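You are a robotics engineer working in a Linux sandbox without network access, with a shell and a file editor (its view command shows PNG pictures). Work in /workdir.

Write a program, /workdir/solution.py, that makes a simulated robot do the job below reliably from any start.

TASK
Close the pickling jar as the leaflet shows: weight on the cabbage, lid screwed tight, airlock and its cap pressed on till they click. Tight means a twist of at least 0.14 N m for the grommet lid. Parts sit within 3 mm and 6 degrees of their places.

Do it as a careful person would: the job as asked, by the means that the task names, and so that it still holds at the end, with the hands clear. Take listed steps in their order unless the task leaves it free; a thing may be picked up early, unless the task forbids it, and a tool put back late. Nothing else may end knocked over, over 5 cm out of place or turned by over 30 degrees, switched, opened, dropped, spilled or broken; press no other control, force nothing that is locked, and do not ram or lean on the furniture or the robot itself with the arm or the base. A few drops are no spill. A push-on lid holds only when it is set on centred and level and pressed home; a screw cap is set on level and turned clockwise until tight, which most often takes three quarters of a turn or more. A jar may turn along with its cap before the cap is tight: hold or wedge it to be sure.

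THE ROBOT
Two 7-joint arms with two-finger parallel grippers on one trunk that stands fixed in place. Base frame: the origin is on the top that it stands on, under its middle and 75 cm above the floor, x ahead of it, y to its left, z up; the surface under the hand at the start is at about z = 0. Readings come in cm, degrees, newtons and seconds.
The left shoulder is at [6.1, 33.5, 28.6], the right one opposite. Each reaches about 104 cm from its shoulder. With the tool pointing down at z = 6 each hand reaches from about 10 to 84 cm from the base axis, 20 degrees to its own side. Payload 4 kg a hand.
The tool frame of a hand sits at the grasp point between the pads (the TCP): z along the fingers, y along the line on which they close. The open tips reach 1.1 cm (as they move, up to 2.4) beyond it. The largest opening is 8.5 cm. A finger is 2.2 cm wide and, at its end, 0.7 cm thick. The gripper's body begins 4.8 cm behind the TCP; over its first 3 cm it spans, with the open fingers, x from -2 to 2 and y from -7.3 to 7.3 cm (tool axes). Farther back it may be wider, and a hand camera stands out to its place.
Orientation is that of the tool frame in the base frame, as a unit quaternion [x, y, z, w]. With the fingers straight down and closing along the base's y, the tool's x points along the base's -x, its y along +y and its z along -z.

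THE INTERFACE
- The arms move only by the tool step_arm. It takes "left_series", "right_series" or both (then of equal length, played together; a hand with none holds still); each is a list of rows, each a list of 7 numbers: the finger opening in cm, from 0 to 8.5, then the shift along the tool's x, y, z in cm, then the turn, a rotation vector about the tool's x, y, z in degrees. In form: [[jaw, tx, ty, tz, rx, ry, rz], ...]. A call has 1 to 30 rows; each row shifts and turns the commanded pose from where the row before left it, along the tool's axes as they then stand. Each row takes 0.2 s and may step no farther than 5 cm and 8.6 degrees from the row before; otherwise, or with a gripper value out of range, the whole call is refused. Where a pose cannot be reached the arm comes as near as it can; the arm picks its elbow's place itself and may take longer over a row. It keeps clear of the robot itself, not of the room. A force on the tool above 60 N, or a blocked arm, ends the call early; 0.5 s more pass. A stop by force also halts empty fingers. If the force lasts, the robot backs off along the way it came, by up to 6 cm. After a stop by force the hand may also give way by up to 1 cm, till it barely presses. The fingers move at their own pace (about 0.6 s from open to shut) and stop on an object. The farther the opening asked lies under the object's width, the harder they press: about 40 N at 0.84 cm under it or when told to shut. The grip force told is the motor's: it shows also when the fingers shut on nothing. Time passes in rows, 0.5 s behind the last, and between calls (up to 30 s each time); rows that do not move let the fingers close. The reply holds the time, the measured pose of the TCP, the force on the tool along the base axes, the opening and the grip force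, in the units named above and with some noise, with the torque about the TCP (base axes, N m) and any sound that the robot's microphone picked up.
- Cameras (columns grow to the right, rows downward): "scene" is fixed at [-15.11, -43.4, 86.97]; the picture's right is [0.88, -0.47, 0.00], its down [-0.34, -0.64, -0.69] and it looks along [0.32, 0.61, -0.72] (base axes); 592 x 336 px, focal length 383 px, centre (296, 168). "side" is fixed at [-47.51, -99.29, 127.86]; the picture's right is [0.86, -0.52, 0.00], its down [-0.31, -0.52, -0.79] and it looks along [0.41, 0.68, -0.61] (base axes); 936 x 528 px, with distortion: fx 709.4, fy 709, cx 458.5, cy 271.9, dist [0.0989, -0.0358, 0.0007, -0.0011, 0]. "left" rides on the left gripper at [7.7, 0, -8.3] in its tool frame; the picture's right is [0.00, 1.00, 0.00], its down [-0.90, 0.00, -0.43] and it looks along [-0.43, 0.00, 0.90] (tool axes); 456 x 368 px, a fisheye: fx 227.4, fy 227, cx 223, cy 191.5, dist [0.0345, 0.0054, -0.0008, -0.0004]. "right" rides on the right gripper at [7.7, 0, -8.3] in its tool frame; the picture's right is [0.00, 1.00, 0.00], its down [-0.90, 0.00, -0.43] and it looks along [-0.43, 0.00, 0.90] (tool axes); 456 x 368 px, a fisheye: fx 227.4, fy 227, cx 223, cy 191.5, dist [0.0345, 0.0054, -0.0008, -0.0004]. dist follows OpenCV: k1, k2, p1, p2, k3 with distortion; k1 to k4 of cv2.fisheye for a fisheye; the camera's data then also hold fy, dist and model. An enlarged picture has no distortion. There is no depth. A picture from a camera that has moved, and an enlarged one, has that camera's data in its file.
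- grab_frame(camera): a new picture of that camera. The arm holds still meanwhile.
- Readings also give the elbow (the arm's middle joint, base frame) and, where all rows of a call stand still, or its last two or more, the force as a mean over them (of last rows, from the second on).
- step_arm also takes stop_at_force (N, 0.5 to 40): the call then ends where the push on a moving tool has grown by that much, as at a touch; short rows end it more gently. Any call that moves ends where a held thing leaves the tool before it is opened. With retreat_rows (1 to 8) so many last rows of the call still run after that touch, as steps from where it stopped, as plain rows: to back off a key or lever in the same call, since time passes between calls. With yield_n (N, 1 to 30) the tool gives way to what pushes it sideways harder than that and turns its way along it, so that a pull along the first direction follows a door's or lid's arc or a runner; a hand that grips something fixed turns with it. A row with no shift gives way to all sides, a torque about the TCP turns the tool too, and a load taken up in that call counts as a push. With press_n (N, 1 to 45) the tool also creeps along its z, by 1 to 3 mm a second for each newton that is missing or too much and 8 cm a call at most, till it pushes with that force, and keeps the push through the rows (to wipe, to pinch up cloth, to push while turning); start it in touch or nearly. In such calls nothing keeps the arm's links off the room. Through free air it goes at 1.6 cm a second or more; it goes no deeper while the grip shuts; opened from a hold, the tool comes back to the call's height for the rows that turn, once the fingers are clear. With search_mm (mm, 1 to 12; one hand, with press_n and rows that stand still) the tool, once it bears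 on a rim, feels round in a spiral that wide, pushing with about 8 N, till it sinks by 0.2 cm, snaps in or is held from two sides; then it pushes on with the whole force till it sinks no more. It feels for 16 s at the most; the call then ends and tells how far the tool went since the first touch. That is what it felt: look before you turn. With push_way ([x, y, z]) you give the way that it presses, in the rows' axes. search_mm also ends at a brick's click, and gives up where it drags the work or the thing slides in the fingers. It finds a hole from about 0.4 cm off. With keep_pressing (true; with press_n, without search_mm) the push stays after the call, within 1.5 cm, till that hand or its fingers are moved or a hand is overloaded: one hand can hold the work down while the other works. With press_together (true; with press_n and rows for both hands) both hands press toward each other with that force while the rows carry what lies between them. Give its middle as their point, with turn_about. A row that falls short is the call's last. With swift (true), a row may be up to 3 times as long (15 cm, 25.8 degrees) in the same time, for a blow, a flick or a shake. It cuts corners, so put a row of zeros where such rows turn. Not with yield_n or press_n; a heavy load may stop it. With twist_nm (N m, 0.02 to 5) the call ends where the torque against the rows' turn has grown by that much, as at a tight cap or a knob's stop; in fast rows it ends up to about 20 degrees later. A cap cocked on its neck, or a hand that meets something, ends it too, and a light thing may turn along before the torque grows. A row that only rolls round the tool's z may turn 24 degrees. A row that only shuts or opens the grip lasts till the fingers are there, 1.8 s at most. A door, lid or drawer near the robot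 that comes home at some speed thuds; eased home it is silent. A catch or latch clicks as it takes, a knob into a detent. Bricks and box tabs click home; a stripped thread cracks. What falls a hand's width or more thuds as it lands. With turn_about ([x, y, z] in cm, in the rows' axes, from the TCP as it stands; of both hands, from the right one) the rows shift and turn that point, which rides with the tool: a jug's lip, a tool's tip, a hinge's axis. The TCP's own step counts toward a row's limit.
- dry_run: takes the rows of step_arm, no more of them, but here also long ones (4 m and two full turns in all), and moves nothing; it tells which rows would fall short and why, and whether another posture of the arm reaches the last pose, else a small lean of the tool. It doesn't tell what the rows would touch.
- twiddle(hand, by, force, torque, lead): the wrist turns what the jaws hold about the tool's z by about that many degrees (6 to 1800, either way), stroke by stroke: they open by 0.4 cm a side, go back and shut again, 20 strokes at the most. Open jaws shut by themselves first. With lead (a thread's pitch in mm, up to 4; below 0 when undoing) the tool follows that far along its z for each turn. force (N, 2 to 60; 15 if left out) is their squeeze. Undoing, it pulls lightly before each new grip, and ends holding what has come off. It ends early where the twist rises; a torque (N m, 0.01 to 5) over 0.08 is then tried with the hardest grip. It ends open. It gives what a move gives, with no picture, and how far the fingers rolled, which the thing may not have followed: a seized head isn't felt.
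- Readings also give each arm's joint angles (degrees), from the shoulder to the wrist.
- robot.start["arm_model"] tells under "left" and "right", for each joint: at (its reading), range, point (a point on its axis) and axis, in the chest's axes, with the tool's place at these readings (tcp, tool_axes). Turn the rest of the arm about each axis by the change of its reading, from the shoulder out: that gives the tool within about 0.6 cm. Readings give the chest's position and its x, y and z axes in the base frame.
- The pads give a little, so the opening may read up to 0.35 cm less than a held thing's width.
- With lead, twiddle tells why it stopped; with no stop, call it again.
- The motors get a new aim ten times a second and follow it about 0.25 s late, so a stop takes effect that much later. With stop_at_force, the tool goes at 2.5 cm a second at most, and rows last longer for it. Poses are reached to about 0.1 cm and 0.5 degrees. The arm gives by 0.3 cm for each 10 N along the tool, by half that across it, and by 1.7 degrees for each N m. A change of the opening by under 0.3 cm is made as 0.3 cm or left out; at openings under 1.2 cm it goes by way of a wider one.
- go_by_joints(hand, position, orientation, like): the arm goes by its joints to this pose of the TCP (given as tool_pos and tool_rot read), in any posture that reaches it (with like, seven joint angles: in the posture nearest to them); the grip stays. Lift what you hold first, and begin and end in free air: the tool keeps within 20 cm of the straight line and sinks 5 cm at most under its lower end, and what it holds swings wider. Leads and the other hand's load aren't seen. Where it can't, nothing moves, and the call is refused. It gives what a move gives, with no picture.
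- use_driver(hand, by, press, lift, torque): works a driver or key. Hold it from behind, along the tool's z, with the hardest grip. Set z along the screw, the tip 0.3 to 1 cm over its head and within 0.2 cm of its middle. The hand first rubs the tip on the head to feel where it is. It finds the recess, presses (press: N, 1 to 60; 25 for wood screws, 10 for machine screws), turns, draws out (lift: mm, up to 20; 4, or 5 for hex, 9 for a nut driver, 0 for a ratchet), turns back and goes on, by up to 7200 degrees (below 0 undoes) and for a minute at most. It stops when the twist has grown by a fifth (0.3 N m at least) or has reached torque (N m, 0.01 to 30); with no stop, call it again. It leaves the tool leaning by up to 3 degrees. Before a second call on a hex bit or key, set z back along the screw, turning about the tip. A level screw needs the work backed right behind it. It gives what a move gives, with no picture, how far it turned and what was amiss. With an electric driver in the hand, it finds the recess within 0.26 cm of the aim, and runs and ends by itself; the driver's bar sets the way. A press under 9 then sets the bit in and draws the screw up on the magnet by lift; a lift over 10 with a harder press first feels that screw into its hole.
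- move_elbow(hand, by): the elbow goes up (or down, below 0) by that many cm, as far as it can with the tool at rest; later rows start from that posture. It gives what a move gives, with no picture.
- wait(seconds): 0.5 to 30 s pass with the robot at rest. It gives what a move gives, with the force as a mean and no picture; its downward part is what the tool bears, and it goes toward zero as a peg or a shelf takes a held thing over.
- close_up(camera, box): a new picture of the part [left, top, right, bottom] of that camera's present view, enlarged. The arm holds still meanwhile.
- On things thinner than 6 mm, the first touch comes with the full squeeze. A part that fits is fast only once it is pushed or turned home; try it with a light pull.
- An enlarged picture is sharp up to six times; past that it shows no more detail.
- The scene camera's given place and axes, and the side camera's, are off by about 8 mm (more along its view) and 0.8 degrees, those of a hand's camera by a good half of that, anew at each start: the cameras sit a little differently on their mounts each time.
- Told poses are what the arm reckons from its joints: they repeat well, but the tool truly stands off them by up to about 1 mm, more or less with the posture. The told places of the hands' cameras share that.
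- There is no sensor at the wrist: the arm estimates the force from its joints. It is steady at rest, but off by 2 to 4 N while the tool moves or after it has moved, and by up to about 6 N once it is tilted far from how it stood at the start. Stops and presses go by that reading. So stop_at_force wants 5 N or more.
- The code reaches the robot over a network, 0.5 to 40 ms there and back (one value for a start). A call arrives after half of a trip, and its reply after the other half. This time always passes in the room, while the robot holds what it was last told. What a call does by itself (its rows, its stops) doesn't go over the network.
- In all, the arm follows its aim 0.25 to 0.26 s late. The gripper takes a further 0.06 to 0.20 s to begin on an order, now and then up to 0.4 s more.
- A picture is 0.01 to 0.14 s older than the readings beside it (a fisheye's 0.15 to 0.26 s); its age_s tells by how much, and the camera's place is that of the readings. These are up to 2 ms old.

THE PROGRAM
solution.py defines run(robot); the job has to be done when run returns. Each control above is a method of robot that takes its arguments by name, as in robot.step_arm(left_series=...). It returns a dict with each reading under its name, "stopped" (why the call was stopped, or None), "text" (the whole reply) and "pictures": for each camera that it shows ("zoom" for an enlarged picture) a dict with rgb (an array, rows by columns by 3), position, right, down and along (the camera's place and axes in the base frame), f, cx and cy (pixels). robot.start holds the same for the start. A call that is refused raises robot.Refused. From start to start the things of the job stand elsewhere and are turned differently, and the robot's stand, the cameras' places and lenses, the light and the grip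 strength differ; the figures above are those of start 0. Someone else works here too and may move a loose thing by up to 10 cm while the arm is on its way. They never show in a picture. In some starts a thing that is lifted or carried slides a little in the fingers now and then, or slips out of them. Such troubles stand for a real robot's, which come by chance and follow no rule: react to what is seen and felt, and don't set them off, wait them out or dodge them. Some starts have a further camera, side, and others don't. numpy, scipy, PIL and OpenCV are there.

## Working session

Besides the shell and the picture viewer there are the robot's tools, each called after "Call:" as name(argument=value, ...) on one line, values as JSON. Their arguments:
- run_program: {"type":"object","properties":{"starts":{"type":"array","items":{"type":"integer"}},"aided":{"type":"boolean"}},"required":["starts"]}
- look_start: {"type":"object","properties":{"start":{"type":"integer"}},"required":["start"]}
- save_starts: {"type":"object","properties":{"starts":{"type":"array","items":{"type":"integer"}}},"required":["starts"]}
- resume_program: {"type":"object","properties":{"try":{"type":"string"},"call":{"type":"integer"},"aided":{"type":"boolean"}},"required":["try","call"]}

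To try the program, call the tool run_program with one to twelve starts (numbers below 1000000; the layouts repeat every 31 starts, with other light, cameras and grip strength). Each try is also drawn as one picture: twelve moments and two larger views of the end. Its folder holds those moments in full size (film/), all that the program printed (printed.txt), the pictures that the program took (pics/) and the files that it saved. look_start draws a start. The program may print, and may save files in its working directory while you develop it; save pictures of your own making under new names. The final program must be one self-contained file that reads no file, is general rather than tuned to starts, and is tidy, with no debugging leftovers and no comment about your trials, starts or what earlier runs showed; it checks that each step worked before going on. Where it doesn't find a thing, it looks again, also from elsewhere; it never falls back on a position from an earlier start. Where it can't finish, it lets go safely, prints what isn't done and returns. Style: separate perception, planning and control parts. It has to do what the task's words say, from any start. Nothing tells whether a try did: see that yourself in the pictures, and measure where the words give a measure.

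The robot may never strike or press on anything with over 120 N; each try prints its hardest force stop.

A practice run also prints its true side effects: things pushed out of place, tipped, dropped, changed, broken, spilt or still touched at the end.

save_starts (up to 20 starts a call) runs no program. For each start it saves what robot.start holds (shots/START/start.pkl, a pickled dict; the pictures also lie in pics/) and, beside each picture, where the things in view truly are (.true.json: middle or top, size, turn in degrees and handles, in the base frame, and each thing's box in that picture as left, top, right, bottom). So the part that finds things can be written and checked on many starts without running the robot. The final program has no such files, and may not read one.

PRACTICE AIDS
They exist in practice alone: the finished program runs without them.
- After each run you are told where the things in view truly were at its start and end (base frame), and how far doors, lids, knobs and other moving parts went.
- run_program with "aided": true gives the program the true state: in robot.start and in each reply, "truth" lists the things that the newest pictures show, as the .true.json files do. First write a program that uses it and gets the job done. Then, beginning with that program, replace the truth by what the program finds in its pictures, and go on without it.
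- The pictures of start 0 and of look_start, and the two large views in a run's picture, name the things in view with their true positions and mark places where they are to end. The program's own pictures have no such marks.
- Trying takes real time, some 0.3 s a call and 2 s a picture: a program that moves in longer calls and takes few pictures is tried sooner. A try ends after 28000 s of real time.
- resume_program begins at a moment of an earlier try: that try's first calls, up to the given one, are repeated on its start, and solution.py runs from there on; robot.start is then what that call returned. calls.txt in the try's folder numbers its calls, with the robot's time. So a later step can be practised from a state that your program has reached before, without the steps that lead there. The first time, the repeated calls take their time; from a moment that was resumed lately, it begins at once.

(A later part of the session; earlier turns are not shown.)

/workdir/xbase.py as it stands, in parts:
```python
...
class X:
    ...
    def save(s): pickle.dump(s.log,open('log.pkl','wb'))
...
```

```bash
cd /workdir && cat mont.py | head -20; python3 - <<'E'
from PIL import Image,ImageDraw
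n=[349,350,367,368,369,376,377,382,383,391,402,403,409,420,421,428]
W=Image.new('RGB',(4*330,4*330))
for i,k in enumerate(n):
    im=Image.open('runs/073_start1245/pics/%d_zoom.png'%k).convert('RGB');im.thumbnail((328,328));ImageDraw.Draw(im).text((4,4),str(k),fill='red');W.paste(im,(i%4*330,i//4*330))
W.save('v/m1245.png')
E
```

```text
import sys,cv2,numpy as np
def mont(files,out,cols=3,scale=1.0,labels=None):
    ims=[cv2.imread(f) if isinstance(f,str) else f for f in files]
    ims=[cv2.resize(i,None,fx=scale,fy=scale,interpolation=cv2.INTER_CUBIC if scale>1 else cv2.INTER_AREA) for i in ims]
    h=max(i.shape[0] for i in ims);w=max(i.shape[1] for i in ims)
    rows=(len(ims)+cols-1)//cols
    M=np.zeros((rows*h,cols*w,3),np.uint8)
    for k,i in enumerate(ims):
        r,c=divmod(k,cols);M[r*h:r*h+i.shape[0],c*w:c*w+i.shape[1]]=i
        t=labels[k] if labels else (files[k][-34:] if isinstance(files[k],str) else str(k))
        cv2.putText(M,t,(c*w+3,r*h+14),0,0.45,(0,0,0),3);cv2.putText(M,t,(c*w+3,r*h+14),0,0.45,(0,255,255),1)
    cv2.imwrite(out,M)
if __name__=='__main__':
    mont(sys.argv[4:],sys.argv[1],int(sys.argv[2]),float(sys.argv[3]))
```

View /workdir/v/m1245.png

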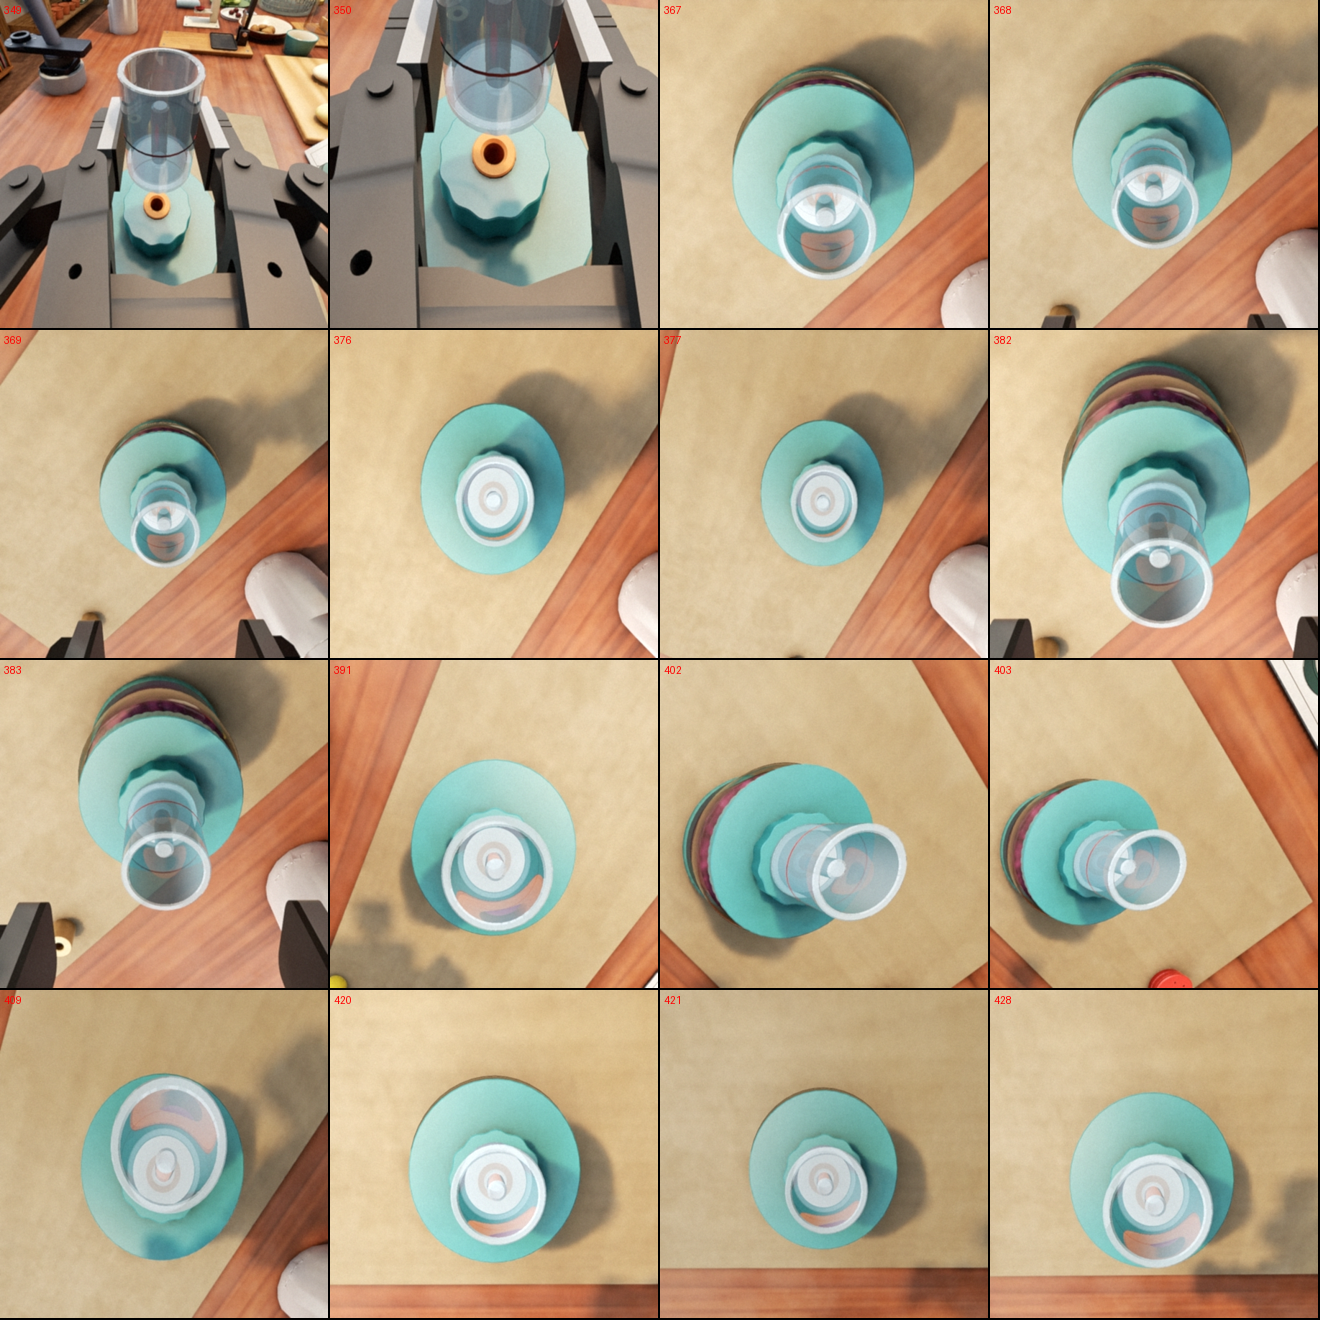

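```bash
cd /workdir; wc -l src/*; cat src/f_job.py
```

```text
   131 src/a_geo.py
   187 src/b_parts.py
   478 src/c_see.py
   546 src/d_plan.py
    37 src/dev_data.py
    10 src/dev_drop.py
    73 src/dev_log.py
    19 src/dev_res.py
    26 src/dev_x1.py
    16 src/dev_x2.py
    15 src/dev_x3.py
    14 src/dev_x4.py
    12 src/dev_x5.py
     7 src/dev_x6.py
     6 src/dev_x7.py
   199 src/e_ctl.py
   609 src/f_job.py
  2385 total

# ======================================================================================
# The job
# ======================================================================================

ATTEMPTS = 12
TRIES_PER_GRIP = 2
SLIDE = 1.0             # a part that has shifted farther in the fingers is put down and gripped anew
AWKWARD = 10.3          # from this cost on, a part is first moved into the open
CALIBRATION_VIEWS = ((-135, 0, 20), (-45, -20, 34), (45, 0, 20), (135, 15, 30),
                     (90, -35, 20), (0, -15, 24), (-90, 10, 26))
LOOKOUTS = ((3, 0), (3, 20), (3, -20), (-3, 32), (-3, -32), (12, 10), (12, -10), (-9, 12), (-9, -12))   # over the board
LID_PRESS = 20          # keeps the jar from turning along with its lid
OFF_CENTRE = {WEIGHT: 0.1, BELL: 0.18}  # a loose part is centred anew from here on; the weight may still creep
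FAR_OFF_CENTRE = 0.25   # the most that is put up with where centring does not help
COVERED = {LID: WEIGHT, CAP: BELL}
TIGHT = 0.3             # the twist that counts as tight, with room for the error of the reading


class Job:
    """The leaflet's steps, each of them checked and tried again where it fails."""

    def __init__(self, robot):
        self.robot = robot
        self.bench = Bench()
        self.places = self.bench.places
        self.planner = Planner(self.bench)
        self.right, self.left = (Hand(robot, side, self.planner) for side in ("right", "left"))
        self.hands = {hand.arm: hand for hand in (self.right, self.left)}
        self.arms = [(self.right.arm, 0.0), (self.left.arm, 1.5)]
        self.seated = set()     # parts that stand in their places on the jar
        self.clicked = set()
        self.centred = set()
        self.allowance = dict(OFF_CENTRE)
        self.witness = None     # the hand that last saw where the lid stands on the jar

    # ---- looking ----

    def other(self, hand):
        return self.left if hand is self.right else self.right

    def claim(self, hand):
        """Give a hand the room over the bench."""
        self.other(hand).park()

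    def hover(self, hand, x, y):
        """An overview from high above a spot."""
        self.claim(hand)
        hand.rise(TRAVEL_HEIGHT + 4)
        if not (hand.go_high((x, y, 42)) or hand.go_home() and hand.go_high((x, y, 42))):
            raise Trouble("the hand cannot get above the bench")
        return hand.eye.overview()

    def find_board(self):
        found = []
        for y in (-17, -45, 10, -31, -3):
            view = self.hover(self.right, 29, y)
            found.append((*find_board(view), view))
            if found[-1][0] > 0.85:
                break
        score, self.bench.board, view = max(found, key=lambda entry: entry[0])
        if score < 0.55:
            raise Trouble("the board is not to be seen")
        return view

    def forget(self, part):
        self.places.pop(part, None)
        for state in (self.seated, self.clicked, self.centred):
            state.discard(part)

    def note(self, part, fit):
        """Take a measurement in, and judge by it whether the part is seated."""
        if part is not JAR and JAR in self.places and part.sits(fit.place, self.places[JAR]):
            self.seated.add(part)
        else:
            self.forget(part)
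        self.places[part] = fit.place

    def survey(self, parts, spots=LOOKOUTS):
        """Look for parts on the bench from one spot after the other; returns those that were not found."""
        for part in parts:
            self.forget(part)
        for across, along in spots:
            if parts:
                x, y, _ = self.bench.board.outer((across, along, 0))
                view = self.hover(self.right, x, min(y, 12))
                for part in parts:
                    fit = self.right.eye.search(view, part)
                    if fit:
                        self.note(part, fit)
                parts = [part for part in parts if part not in self.places]
        return parts

    def find_all(self, parts, spots=LOOKOUTS):
        missing = self.survey(parts, spots)
        if missing:
            raise Trouble("not to be seen: " + ", ".join(part.name for part in missing))

    def find_on_jar(self, part):
        """Look for a part on the jar; True if the views from two sides agree on it."""
        fits, seat = [], self.places[JAR].raised(part.seat)
        self.places[part] = seat
        try:
            for azimuths in ((45, 90, 135), (225, 270, 315)):
                self.inspect(self.right, part, azimuths)
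                fits.append(self.right.eye.on_jar(part, seat))
        finally:
            self.forget(part)
        if all(fit.shows(part) for fit in fits) and norm(fits[0].place.foot - fits[1].place.foot) < 0.8:
            self.note(part, max(fits, key=lambda fit: fit.score))
        return part in self.places

    def approach(self, hand, part, choices, distance=22.0):
        """Bring the camera to where it sees a part well; False if there is no such place."""
        route = self.planner.viewpoint(hand.arm, part, choices, hand.width, hand.load, distance)
        return route is not None and hand.enter(route)

    def inspect(self, hand, part, azimuths=range(0, 360, 45)):
        """Look at a part from any handy side."""
        self.claim(hand)
        choices = [(abs(tilt) / 15, tool_axes(azimuth, tilt)) for azimuth in azimuths for tilt in (0, -20, 20)]
        if not (self.approach(hand, part, choices) or self.approach(hand, part, choices, 32.0)):
            raise Trouble(f"there is no view of the {part.name}")

    def sight(self, hand, part):
        """Measure a part anew from where the hand is; if it is gone, look round for it."""
        old = self.places[part]
        if part is LID and part in self.seated:
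            return self.sight_lid(hand)
        if part.middle(old)[2] > self.places[JAR].at(WEIGHT.seat)[2]:
            fit = hand.eye.on_jar(part, old)
        else:
            fit = hand.eye.resting(part, part.middle(old), 1.5)
            fit = fit if fit.shows(part) else hand.eye.search(hand.eye.overview(), part)
        if not (fit and fit.shows(part)):
            self.forget(part)
            raise Trouble(f"the {part.name} is not where it was")
        self.note(part, fit)
        if part is JAR:
            self.shift_jar(fit.place.foot)

    def measure_jar(self, hand):
        self.inspect(hand, JAR)
        self.sight(hand, JAR)

    def sight_lid(self, hand):
        """Measure where the jar stands by the lid on it."""
        fit = hand.eye.near(LID, self.places[LID], 0.05)
        if not fit.shows(LID):
            fit = hand.eye.near(LID, self.places[LID], 0.05, reach=11.0)
        if not fit.shows(LID):
            raise Trouble("the lid on the jar is not to be seen")
        self.witness = hand
        self.shift_jar(fit.place.foot)

    def confirm_jar(self, hand):
        """See, past a load that hangs over it, that the jar is still there."""
        expected = self.places[self.landmark]
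        fit = hand.eye.near(self.landmark, expected, 0.05, reach=0.5)
        if fit.view and (fit.quality < 0.4 or norm(fit.place.foot - expected.foot) > 0.5):
            raise Trouble("the jar is not where it was seen")
        if fit.sure and self.landmark is LID:
            self.shift_jar(fit.place.foot)

    @property
    def landmark(self):
        """The part that shows best where the jar stands."""
        return LID if LID in self.seated else JAR

    def shift_jar(self, spot):
        for part in (JAR, *self.seated):
            self.places[part] = Place(np.array([*spot[:2], self.places[part].foot[2]]), UP)

    def sight_load(self, hand):
        """Measure the part in the fingers; returns how far it has shifted."""
        load, fit = hand.load, hand.eye.held()
        place = fit.place.seen_from(hand.pose)
        shift = norm(place.foot - load.place.foot)
        if fit.quality < (0.55 if shift > SLIDE else 0.82):     # a part that has swung far shows less clearly
            return 0.0
        hand.load = replace(load, place=place)
        return shift

    def calibrate(self, hand):
        """Learn how a hand's camera sits, from views of the lid from several sides."""
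        mount, sightings, misses = hand.eye.mount, [], np.ones(1)
        place = self.places[LID]
        height, slack = LID.middle(place)[2], 0.2
        if place.tilt < 3 and LID not in self.seated:
            height, slack = self.bench.floor(place.foot) + LID.height / 2, 0.02
        facing = np.degrees(np.arctan2(*(hand.arm.shoulder - place.foot)[1::-1]))
        for azimuth, tilt, distance in CALIBRATION_VIEWS:
            choices = [(abs(a) / 40 + abs(b) / 15, tool_axes(facing + azimuth + a, tilt + b))
                       for a in (0, 30, -30, 60, -60) for b in (0, 15, -15)]
            if self.approach(hand, LID, choices, distance):
                fit = hand.eye.near(LID, place, 3, 0.7 if place.tilt < 3 else 5)
                if not fit.shows(LID):
                    break
                sightings.append((fit.view.told, fit.view.camera.inner(LID.middle(fit.place))))
                if len(sightings) >= 5:
                    misses = mount.calibrate(sightings, height, slack)
                    if misses.max() < 0.06:
                        break
        mount.known = misses.max() < 0.4
        if not mount.known:
            mount.error = np.zeros(6)
            self.sight(hand, LID)
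            raise Trouble(f"the views of the {hand.side} camera do not agree")

    def ready(self, hand):
        """Give a hand the bench, and let it see for itself where the jar stands."""
        self.claim(hand)
        if not hand.eye.mount.known:
            self.calibrate(hand)
        if LID in self.seated and hand is not self.witness:
            self.inspect(hand, LID)
            self.sight_lid(hand)

    def prepare(self):
        """Find the board and the parts, and measure them with a camera whose seat is known."""
        view = self.find_board()
        self.find_all(PARTS)
        self.ready(self.right)
        self.bench.board = find_board(view)[1]
        self.find_all(PARTS)
        self.measure_jar(self.right)

    # ---- taking and bringing ----

    def come_by(self, route, part):
        """Go to the first pose of a route, with a last look at a part on the way; False if the arm cannot."""
        hand, old = self.hands[route.arm], self.places[part]
        choices = [(0, route.poses[0].axes)]
        viewing = self.planner.viewpoint(hand.arm, part, choices, hand.width, hand.load, 19.0, route.poses)
        on_the_way = viewing is not None and hand.enter(viewing)
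        if not on_the_way:
            if hand.load and hand.tries == 1 and hand is self.witness:   # no detour with a load for a second look
                return hand.enter(route)
            self.inspect(hand, part)
        self.sight(hand, part)
        new = self.places[part]
        shift = norm(part.middle(new) - part.middle(old))
        if shift > (0.6 if part is self.landmark else 0.3) or angle(new.axis, old.axis) > (4 if new.tilt < 150 else 10):
            if part is JAR:
                self.measure_jar(hand)
            raise Trouble(f"the {part.name} is not quite where it was seen")
        if part is JAR:     # the earlier view, from above, was the sharper one
            self.shift_jar(old.foot)
        if on_the_way:
            hand.move(*viewing.poses[1:3])
        return on_the_way or hand.enter(route)

    def reached(self, ways):
        """Come near a part with the fingers open, by one way after the other that the arm can follow.

        Gives the hand, the grasp and the pose at which to close the fingers.
        """
        for grasp, route in ways:
            hand, part = self.hands[route.arm], grasp.part
            self.ready(hand)
            hand.rise()
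            hand.set_jaw(grasp.opening)
            old = self.places[part]
            if self.come_by(route, self.landmark if part in self.seated else part):
                new, middle = self.places[part], part.middle(old)
                start, pose = (pose.turned(align(old.axis, new.axis), middle).shifted(part.middle(new) - middle)
                               for pose in route.poses[:2])
                hand.move(start)
                hand.way_out = start
                yield hand, grasp, pose

    def take(self, ways):
        """Pick a part up; returns the hand, or None if the arms can follow none of the ways."""
        for hand, grasp, pose in self.reached(ways):
            if hand.feel(pose, 0.5):
                raise Trouble(f"the fingers met something on the way to the {grasp.part.name}")
            hand.grip(grasp)
            self.forget(grasp.part)
            hand.carry_in()
            return hand
        return None

    def hand_over(self, giver):
        """Pass a lid that lay upside down to the other hand, which takes it by the knob; returns that hand."""
        taker, grasp = self.other(giver), Grasp(LID, LID.holds[0], 0)
        taker.set_jaw(OPEN)
        give, take = (next((route for route in self.planner.meetings(hand.arm, load, 4, hand is giver)
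                            if hand.enter(route)), None)
                      for hand, load in ((giver, giver.load), (taker, grasp.load())))
        if give is None or take is None:
            raise Trouble("the hands cannot meet")
        giver.move(*give.poses[1:])
        taker.move(take.poses[1])
        giver.way_out, taker.way_out = give.poses[1], take.poses[1]
        taker.feel(take.poses[2], 0.5)
        taker.grip(grasp)
        giver.release(1.5)
        for hand, route in ((giver, give), (taker, take)):
            hand.back_out()
            hand.move(route.poses[0])
        giver.park()
        return taker

    def put_down(self, hand):
        """Set the held part on a free spot of the board."""
        part = hand.load.part
        if part is LID and hand.load.place.axis[2] > 0:
            hand = self.hand_over(hand)
        route = next((route for route in self.planner.set_downs(hand.arm, hand.load, 3) if hand.enter(route)), None)
        if route is None:
            raise Trouble(f"there is no room to put the {part.name} down")
        hand.way_out, pose = route.poses
        hand.feel(pose.shifted(-0.3 * UP), 0.15)
        self.places[part] = hand.load_place
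        hand.release(1.5)
        self.inspect(hand, part)
        self.sight(hand, part)

    def move_into_the_open(self, part):
        """Take a part in any way and lay it where it is easy to see and to grip; False if no hand gets at it."""
        hand = self.take(self.planner.into_the_open(self.arms, part))
        if hand:
            self.put_down(hand)
        return hand is not None

    def rake(self, part):
        """Draw a part out of a tight corner with a fingertip."""
        for opening, route in self.planner.rakes(self.arms, part):
            hand = self.hands[route.arm]
            self.ready(hand)
            hand.rise()
            hand.set_jaw(opening)
            if self.come_by(route, part):
                hand.way_out, start, end, _ = route.poses
                if not hand.feel(start, 0.5):
                    hand.feel(end, 0.4)
                    shift = hand.pose.origin - start.origin
                    hand.way_out = hand.way_out.shifted(shift)
                    self.places[part] = Place(self.places[part].foot + shift, self.places[part].axis)
                hand.back_out()
                return True
        return False

    def fetch(self, part):
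        """The hand that holds a part so that it can be brought to the jar."""
        for hand in self.hands.values():
            if (hand.load and hand.load.part is part and hand.tries < TRIES_PER_GRIP
                    and self.planner.deliveries(hand.arm, hand.load)):
                return hand
            if hand.load:
                self.put_down(hand)
        moved = False
        for _ in range(5):
            direct = self.planner.to_the_jar(self.arms, part)
            if direct and direct[0][1].cost > AWKWARD and not moved and self.move_into_the_open(part):
                moved = True
                continue
            hand = self.take(direct)
            if hand and self.sight_load(hand) < 0.7:
                return hand
            if hand:
                self.put_down(hand)
            elif self.move_into_the_open(part):
                moved = True
            else:
                raked = self.rake(part)
                self.inspect(self.right, part)
                self.sight(self.right, part)
                if not raked:
                    break
        raise Trouble(f"the {part.name} is out of the fingers' reach")

    def bring(self, hand):
        """Carry the held part over the jar and line it up; returns the tool's pose at the end of its way down."""
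        part = hand.load.part
        hand.tries += 1
        for route in self.planner.by_carry(hand.arm.joints, self.planner.deliveries(hand.arm, hand.load))[:3]:
            hover, end = (hand.load.place.carried_by(pose).foot[2] - self.places[JAR].foot[2] for pose in route.poses)
            if not self.come_by(route, self.landmark):
                continue
            for _ in range(3):
                hand.move(hand.load.pose_near(self.places[JAR].raised(hover), route.poses[0]))
                shift = self.sight_load(hand)
                if shift > SLIDE:
                    hand.tries = TRIES_PER_GRIP
                    raise Trouble(f"the {part.name} has slid in the fingers")
                if shift < 0.3:
                    break
            self.confirm_jar(hand)
            hand.way_out = hand.load.pose_near(self.places[JAR].raised(hover), route.poses[0])
            hand.move(hand.way_out.shifted(-1.5 * UP))
            return hand.way_out.shifted((end - hover) * UP)
        raise Trouble(f"the arm cannot bring the {part.name} to the jar")

    def standing_off(self, hand):
        """How far the held part is above its seat."""
        return hand.load_place.foot[2] - self.places[JAR].at(hand.load.part.seat)[2]

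    def let_go(self, hand, above=0.0, clearance=1.0):
        part = hand.load.part
        self.seated.add(part)
        self.places[part] = self.places[JAR].raised(part.seat + above)
        hand.release(clearance)
        hand.back_out()

    def set_on(self, part, highest):
        """Lower a part until it bears on the jar no higher than this above its seat; returns the hand."""
        on_bench = part in self.places and self.places[part].foot[2] < JAR.height / 2
        if on_bench and part in COVERED and COVERED[part] not in self.centred:
            self.lay_in(COVERED[part])
        hand = self.fetch(part)
        pose = self.bring(hand)
        hand.clicked = False
        met = hand.feel(pose.shifted(-0.7 * UP), 0.15)
        if self.standing_off(hand) > highest:
            hand.press(10, hand.still(3), search_mm=1 + 2 * hand.tries)
        if not met or self.standing_off(hand) > highest:
            raise Trouble(f"the {part.name} did not come to sit in its place")
        return hand

    def check(self, hand, part):
        """See that a part sits where it should; if it does not, it counts as loose again."""
        self.inspect(hand, part)
        if part is not LID:
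            self.sight(hand, self.landmark)
        fit = hand.eye.on_jar(part, self.places[part])
        if fit.shows(part):
            self.note(part, fit)
        else:
            self.forget(part)
        if part not in self.seated:
            raise Trouble(f"the {part.name} does not sit in its place")
        if part is LID:
            self.witness = hand
            self.shift_jar(fit.place.foot)

    # ---- the steps ----

    def off_centre(self, part):
        return (part.middle(self.places[part]) - self.places[JAR].foot) * [1, 1, 0]

    def centre(self, part):
        """Take a part by its knob, lift it a little and set it down in the middle; returns the hand."""
        offset = self.off_centre(part)
        self.shift_jar(self.places[JAR].foot)
        for hand, grasp, pose in self.reached(self.planner.regrips(self.arms, part, offset)):
            along = unit(np.cross(pose.axes[:, 1], UP))
            half = along * (offset @ along) / 2     # across that line, the closing fingers centre it
            hand.move(hand.way_out.shifted(half))
            if part is BELL:    # the fingers come down on the cup's rim, and close until they fit into it
                hand.feel(pose.shifted(half - 0.3 * UP), 0.15)
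                pose = pose.shifted((hand.pose.origin[2] - 0.35 - pose.origin[2]) * UP)
                hand.set_jaw(grasp.span + 0.5)
            hand.feel(pose.shifted(half), 0.2)
            hand.grip(grasp)
            for shift in (0.3 * UP + half, 0.3 * UP - half, 0.05 * UP - half):
                hand.feel(pose.shifted(shift), 0.2)
            self.let_go(hand, clearance=0.6)
            return hand
        raise Trouble(f"no hand can reach the {part.name} in its place")

    def lay_in(self, part):
        """Lower a part to its seat, or as near as the fingers can go, let it go and see that it lies in the middle."""
        hand = self.right
        if part not in self.seated:
            hand = self.fetch(part)
            pose = self.bring(hand)
            if hand.feel(pose, 0.3) and hand.pose.origin[2] > pose.origin[2] + 0.6:
                raise Trouble(f"the {part.name} caught on the way in")
            self.let_go(hand)
        for _ in range(3):
            self.check(hand, part)
            if norm(self.off_centre(part)) < self.allowance[part]:
                self.centred.add(part)
                return
            self.allowance[part] = min(self.allowance[part] + 0.04, FAR_OFF_CENTRE)
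            hand = self.centre(part)
        raise Trouble(f"the {part.name} does not stay in the middle")

    def stroke(self, hand, grasp, start):
        """One clockwise turn of the lid; returns the twist that the lid bore at its end."""
        lid = self.places[LID]
        if hand.feel(start, 0.3):
            raise Trouble("the fingers met something on the way to the lid")
        hand.way_out = None
        hand.grip(grasp)
        hand.press(LID_PRESS, hand.still(5))
        if not hand.twist(lid.foot, grasp.sweep - 6, LID_PRESS, twist_nm=0.45):
            hand.twist(lid.foot, 6, LID_PRESS)
        held = hand.reading("torque")[2]
        turned = angle(hand.pose.axes[:, 1], start.axes[:, 1])
        self.places[LID] = lid.raised(max(-THREAD_PITCH * turned / 360, self.places[JAR].at(LID.seat)[2] - lid.foot[2]))
        hand.release(grasp.opening - grasp.hold.width)
        twist = held - hand.reading("torque")[2]
        if twist < TIGHT:
            start = start.shifted(0.5 * UP)
            hand.move(*(start.turned(turn(-left * UP), lid.foot)
                        for left in np.linspace(turned, 0, 1 + int(np.ceil(turned / 8)))))
        return twist

    def tighten_lid(self):
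        for hand, grasp, pose in self.reached(self.planner.from_above(self.arms, LID, LID.holds[0], (150, 90, 45))):
            for _ in range(0, 1000, grasp.sweep):
                if self.stroke(hand, grasp, grasp.load().pose_near(self.places[LID], pose)) >= TIGHT:
                    hand.move(hand.pose.shifted(3.5 * UP))
                    self.places[LID] = self.places[JAR].raised(LID.seat)
                    return self.check(hand, LID)
            raise Trouble("the lid does not get tight")
        raise Trouble("no hand can turn the lid")

    def screw_on(self):
        hand = self.right
        if LID not in self.seated:
            hand = self.set_on(LID, THREAD_RISE + 0.3)
            self.let_go(hand, THREAD_RISE)
        self.check(hand, LID)
        self.tighten_lid()

    def press_until_click(self, hand, forces):
        height = hand.pose.origin[2]
        for force in forces:
            if not hand.clicked and hand.pose.origin[2] > height - 0.6:
                hand.press(force, hand.still(6))
        return hand.clicked

    def press_home(self, part):
        """Press on a part from above with the fingertips, which bear more than a grip does."""
        for hand, _, pose in self.reached(self.planner.from_above(self.arms, part, part.crown)):
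            hand.clicked = False
            if hand.feel(pose.shifted(-0.8 * UP), 0.2) and self.press_until_click(hand, (20, 30, 38, 45, 45)):
                self.clicked.add(part)
            return self.check(hand, part)
        raise Trouble(f"no hand can press on the {part.name}")

    def click_on(self, part):
        """Set a part on and press it home, harder and harder until it clicks."""
        hand = self.right
        if part not in self.seated:
            hand = self.set_on(part, 0.5)
            if self.press_until_click(hand, (12, 18, 24)):
                self.clicked.add(part)
            self.let_go(hand)
        self.check(hand, part)
        for _ in range(2):
            if part not in self.clicked:
                self.press_home(part)
        if part not in self.clicked:
            self.move_into_the_open(part)
            raise Trouble(f"the {part.name} does not click")

    def withdraw(self):
        """Take the hands up and away from the jar."""
        for hand in self.hands.values():
            if hand.load and hand.load.part in self.seated:
                hand.release(1.0)
            if not hand.parked:
                hand.rise()

    def recover(self):
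        """Get the hands clear, and look for what has gone missing."""
        self.withdraw()
        held = [hand.load.part for hand in self.hands.values() if hand.load]
        missing = [part for part in PARTS if part not in self.places and part not in held]
        self.centred -= {COVERED.get(part) for part in missing}     # a cover that fell may have hit what it is to cover
        if missing and self.right.eye.mount.known:
            loose = {part: place for part, place in self.places.items() if part not in (JAR, *self.seated)}
            lost = self.survey([part for part in PARTS if part in missing or part in loose], LOOKOUTS[:1])
            self.places.update((part, loose[part]) for part in lost if part in loose)
            lost = [part for part in lost if part in missing]
            self.find_all([part for part in lost if JAR in lost or not self.find_on_jar(part)], LOOKOUTS[1:])

    def attempt(self, step, recover):
        """Try a step until it works, in other ways as the failures add up; False if it never does."""
        for count in range(ATTEMPTS):
            self.planner.variety = max(0, count - 1) * 1.5
            try:
                if count:
                    recover()
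                step()
                return True
            except (Trouble, self.robot.Refused) as trouble:
                print(f"Trouble: {trouble}")
        return False

    def leave(self):
        """Put down what is still held, and take the hands away."""
        self.withdraw()
        for hand in self.hands.values():
            if hand.load:
                self.put_down(hand)
                hand.rise()

    def do(self):
        steps = [("find the parts", self.prepare),
                 ("put the weight on the cabbage", partial(self.lay_in, WEIGHT)),
                 ("screw the lid on tight", self.screw_on),
                 ("press the airlock cup on", partial(self.click_on, CUP)),
                 ("put the float bell in", partial(self.lay_in, BELL)),
                 ("press the vent cap on", partial(self.click_on, CAP))]
        try:
            while steps and self.attempt(steps[0][1], self.recover):
                steps.pop(0)
        finally:
            self.attempt(self.leave, self.withdraw)
            print("Not done: " + "; ".join(name for name, _ in steps) if steps else "The jar is closed.")


def run(robot):
    Job(robot).do()
```

```bash
cd /workdir; cat src/e_ctl.py
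```

```text
# ======================================================================================
# Control
# ======================================================================================

class Trouble(Exception):
    """A step did not go as it should."""


class Hand:
    """Moves one arm and its gripper, and reads what they feel."""

    def __init__(self, robot, side, planner):
        self.robot, self.side, self.planner = robot, side, planner
        self.arm = Arm(robot.start, side)
        self.eye = Eye(robot, self, planner.bench)
        self.reply = robot.start
        self.jaw = OPEN
        self.load = None
        self.tries = 0          # how often the load has been brought to the jar in this grip
        self.settled = True
        self.parked = False
        self.pushing = False
        self.clicked = False
        self.way_out = None

    def reading(self, name):
        return np.array(self.reply[f"{self.side}_{name}"], float)

    @property
    def pose(self):
        return Pose(self.reading("tool_pos"), Rotation.from_quat(self.reading("tool_rot")).as_matrix())

    @property
    def width(self):
        return float(self.reading("gripper_width"))

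    @property
    def load_place(self):
        return self.load.place.carried_by(self.pose)

    def call(self, control, **arguments):
        """Use one of the robot's controls, and note what was heard and whether the load is still there."""
        self.reply, self.settled = control(**arguments), False
        self.arm.joints = self.reading("joint angles")
        sounds = " ".join(line for line in self.reply["text"].splitlines() if line.startswith("heard"))
        self.clicked |= "snap" in sounds or "click" in sounds
        if self.load and self.width < self.load.width - 0.45:
            part, self.load = self.load.part, None
            raise Trouble(f"the {part.name} is no longer in the fingers")
        return not self.reply["stopped"]

    def rest(self):
        """Let the arm settle, unless it has done so since it last moved."""
        if not self.settled:
            self.call(self.robot.wait, seconds=0.5)
            self.settled = True

    def run_rows(self, rows, **options):
        """Play rows; True if they ran to their end."""
        return all(self.call(self.robot.step_arm, **{f"{self.side}_series": rows[first:first + 30]}, **options)
                   for first in range(0, len(rows), 30))

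    def rows(self, goals, length=4.0, degrees=8.0):
        rows, pose = [], self.pose
        for goal in goals:
            for step in pose.steps_to(goal, length, degrees):
                shift, roll = pose.inner(step.origin), turn_vector(pose.axes.T @ step.axes)
                rows.append([self.jaw, *map(float, shift), *map(float, roll)])
                pose = step
        return rows

    def still(self, count):
        return [[self.jaw, 0, 0, 0, 0, 0, 0]] * count

    def can_follow(self, goals):
        answer = self.robot.dry_run(**{f"{self.side}_series": self.rows(goals, 100.0, 30.0)[:30]})
        return not answer.get(f"{self.side} hand would fall short")

    def move(self, *goals, length=3.0):
        """Go through poses in free air."""
        if not self.run_rows(self.rows(goals, length)) or norm(self.pose.origin - goals[-1].origin) > 0.6:
            self.rest()
            raise Trouble(f"the {self.side} hand did not get where it was sent")

    def feel(self, goal, length, force=6.0):
        """Go slowly toward a pose; True if something was met on the way."""
        for _ in range(4):
            before = self.pose.origin
            if self.run_rows(self.rows([goal], length), stop_at_force=force):
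                return norm(self.pose.origin - goal.origin) > 0.5
            if norm(self.pose.origin - before) < 0.15:
                break
        return True

    def set_jaw(self, width):
        if abs(width - self.jaw) > 0.01:
            self.jaw = float(width)
            self.run_rows(self.still(2))

    def grip(self, grasp):
        """Close on a part; the opening tells whether it is there."""
        load = grasp.load()
        self.set_jaw(max(load.width - 1.0, 0))
        if not load.width - 0.4 < self.width < grasp.span + 0.4:
            self.release(2.0)
            raise Trouble(f"the fingers did not close on the {load.part.name}")
        self.load, self.tries = load, 0

    def press(self, force, rows, **options):
        """Push straight down with a force while the rows play."""
        self.pushing = True
        return self.run_rows(rows, press_n=force, push_way=(-UP @ self.pose.axes).tolist(), **options)

    def ease(self):
        """Take the push off, so that the hand does not sink when it lets go."""
        if self.pushing:
            self.press(3, self.still(12))
            self.pushing = False

    def release(self, clearance):
        self.ease()
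        width, self.load = self.width, None
        self.set_jaw(min(width + clearance, OPEN))

    def twist(self, pivot, degrees, force, **options):
        """Turn clockwise about the upright through a point while pressing down; True if it ran to its end."""
        turns = np.linspace(0, -degrees, 1 + int(np.ceil(degrees / 5)))[1:]
        rows = self.rows([self.pose.turned(turn(step * UP), pivot) for step in turns])
        return self.press(force, rows + self.still(2 if degrees < 10 else 0), **options)

    def back_out(self):
        """Take any push off, and go back the way the hand came in."""
        self.ease()
        way_out, self.way_out = self.way_out, None
        if way_out:
            self.run_rows(self.rows([way_out], 1.5))

    def rise(self, height=TRAVEL_HEIGHT):
        self.back_out()
        for _ in range(2):
            missing = height - lowest_point(self.pose, self.width, self.load)
            if missing < 0.7 or self.run_rows(self.rows(self.arm.climb(self.pose, missing))):
                break

    def carry_in(self):
        """Lift a load just clear, and keep it low while it leaves the rim of the board."""
        for lifted in (self.pose.steps_to(self.way_out, 2.5, 8.0)[0], self.way_out):
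            self.move(lifted)
            goal = self.planner.way_in(self.arm, self.pose, self.width, self.load)
            if goal:
                self.way_out = None
                return self.move(goal)

    def can_swing(self, joints):
        return self.planner.swing_is_clear(self.arm, joints, self.width, self.load)

    def swing(self, joints, splits=2):
        """Go by the joints to a posture in free air, in shorter legs if the robot refuses a long one."""
        self.parked = False
        pose, halfway = self.arm.forward(joints)[0], (self.arm.joints + joints) / 2
        try:
            return self.call(self.robot.go_by_joints, hand=self.side, position=pose.origin.tolist(),
                             orientation=Rotation.from_matrix(pose.axes).as_quat().tolist(), like=joints.tolist())
        except self.robot.Refused:
            return (splits > 0 and self.can_swing(joints)
                    and self.swing(halfway, splits - 1) and self.swing(joints, splits - 1))

    def go_high(self, position):
        followed = self.arm.follow([Pose(np.array(position, float), tool_axes(0, 0))])
        return followed is not None and self.swing(followed[1][0])

    def go_home(self):
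        return self.go_high((32, 0.7 * self.arm.shoulder[1], 45))

    def park(self):
        """Stand by, high up and to the arm's own side."""
        if not self.parked:
            spot = (22, 2 * self.arm.shoulder[1], 50)
            self.rise(TRAVEL_HEIGHT + 8)
            self.parked = self.go_high(spot) or (self.go_home() and self.go_high(spot))

    def enter(self, route):
        """Travel to the first pose of a route; False if the arm cannot get there or cannot follow it.

        A load goes low and on straight lines where that is possible.
        """
        self.back_out()
        crossings = self.planner.crossings(route, self.pose, self.width, self.load) if self.load else []
        way = next((poses for poses in crossings if self.can_follow(poses + route.poses[1:])), None)
        if way is None:
            self.rise()
            way = route.lead
            arrived = (self.can_swing(route.joints) and self.swing(route.joints)
                       or self.go_home() and self.swing(route.joints))
            if not (arrived and self.can_follow(way + route.poses[1:])):
                return False
        self.move(*way)
        return True
```

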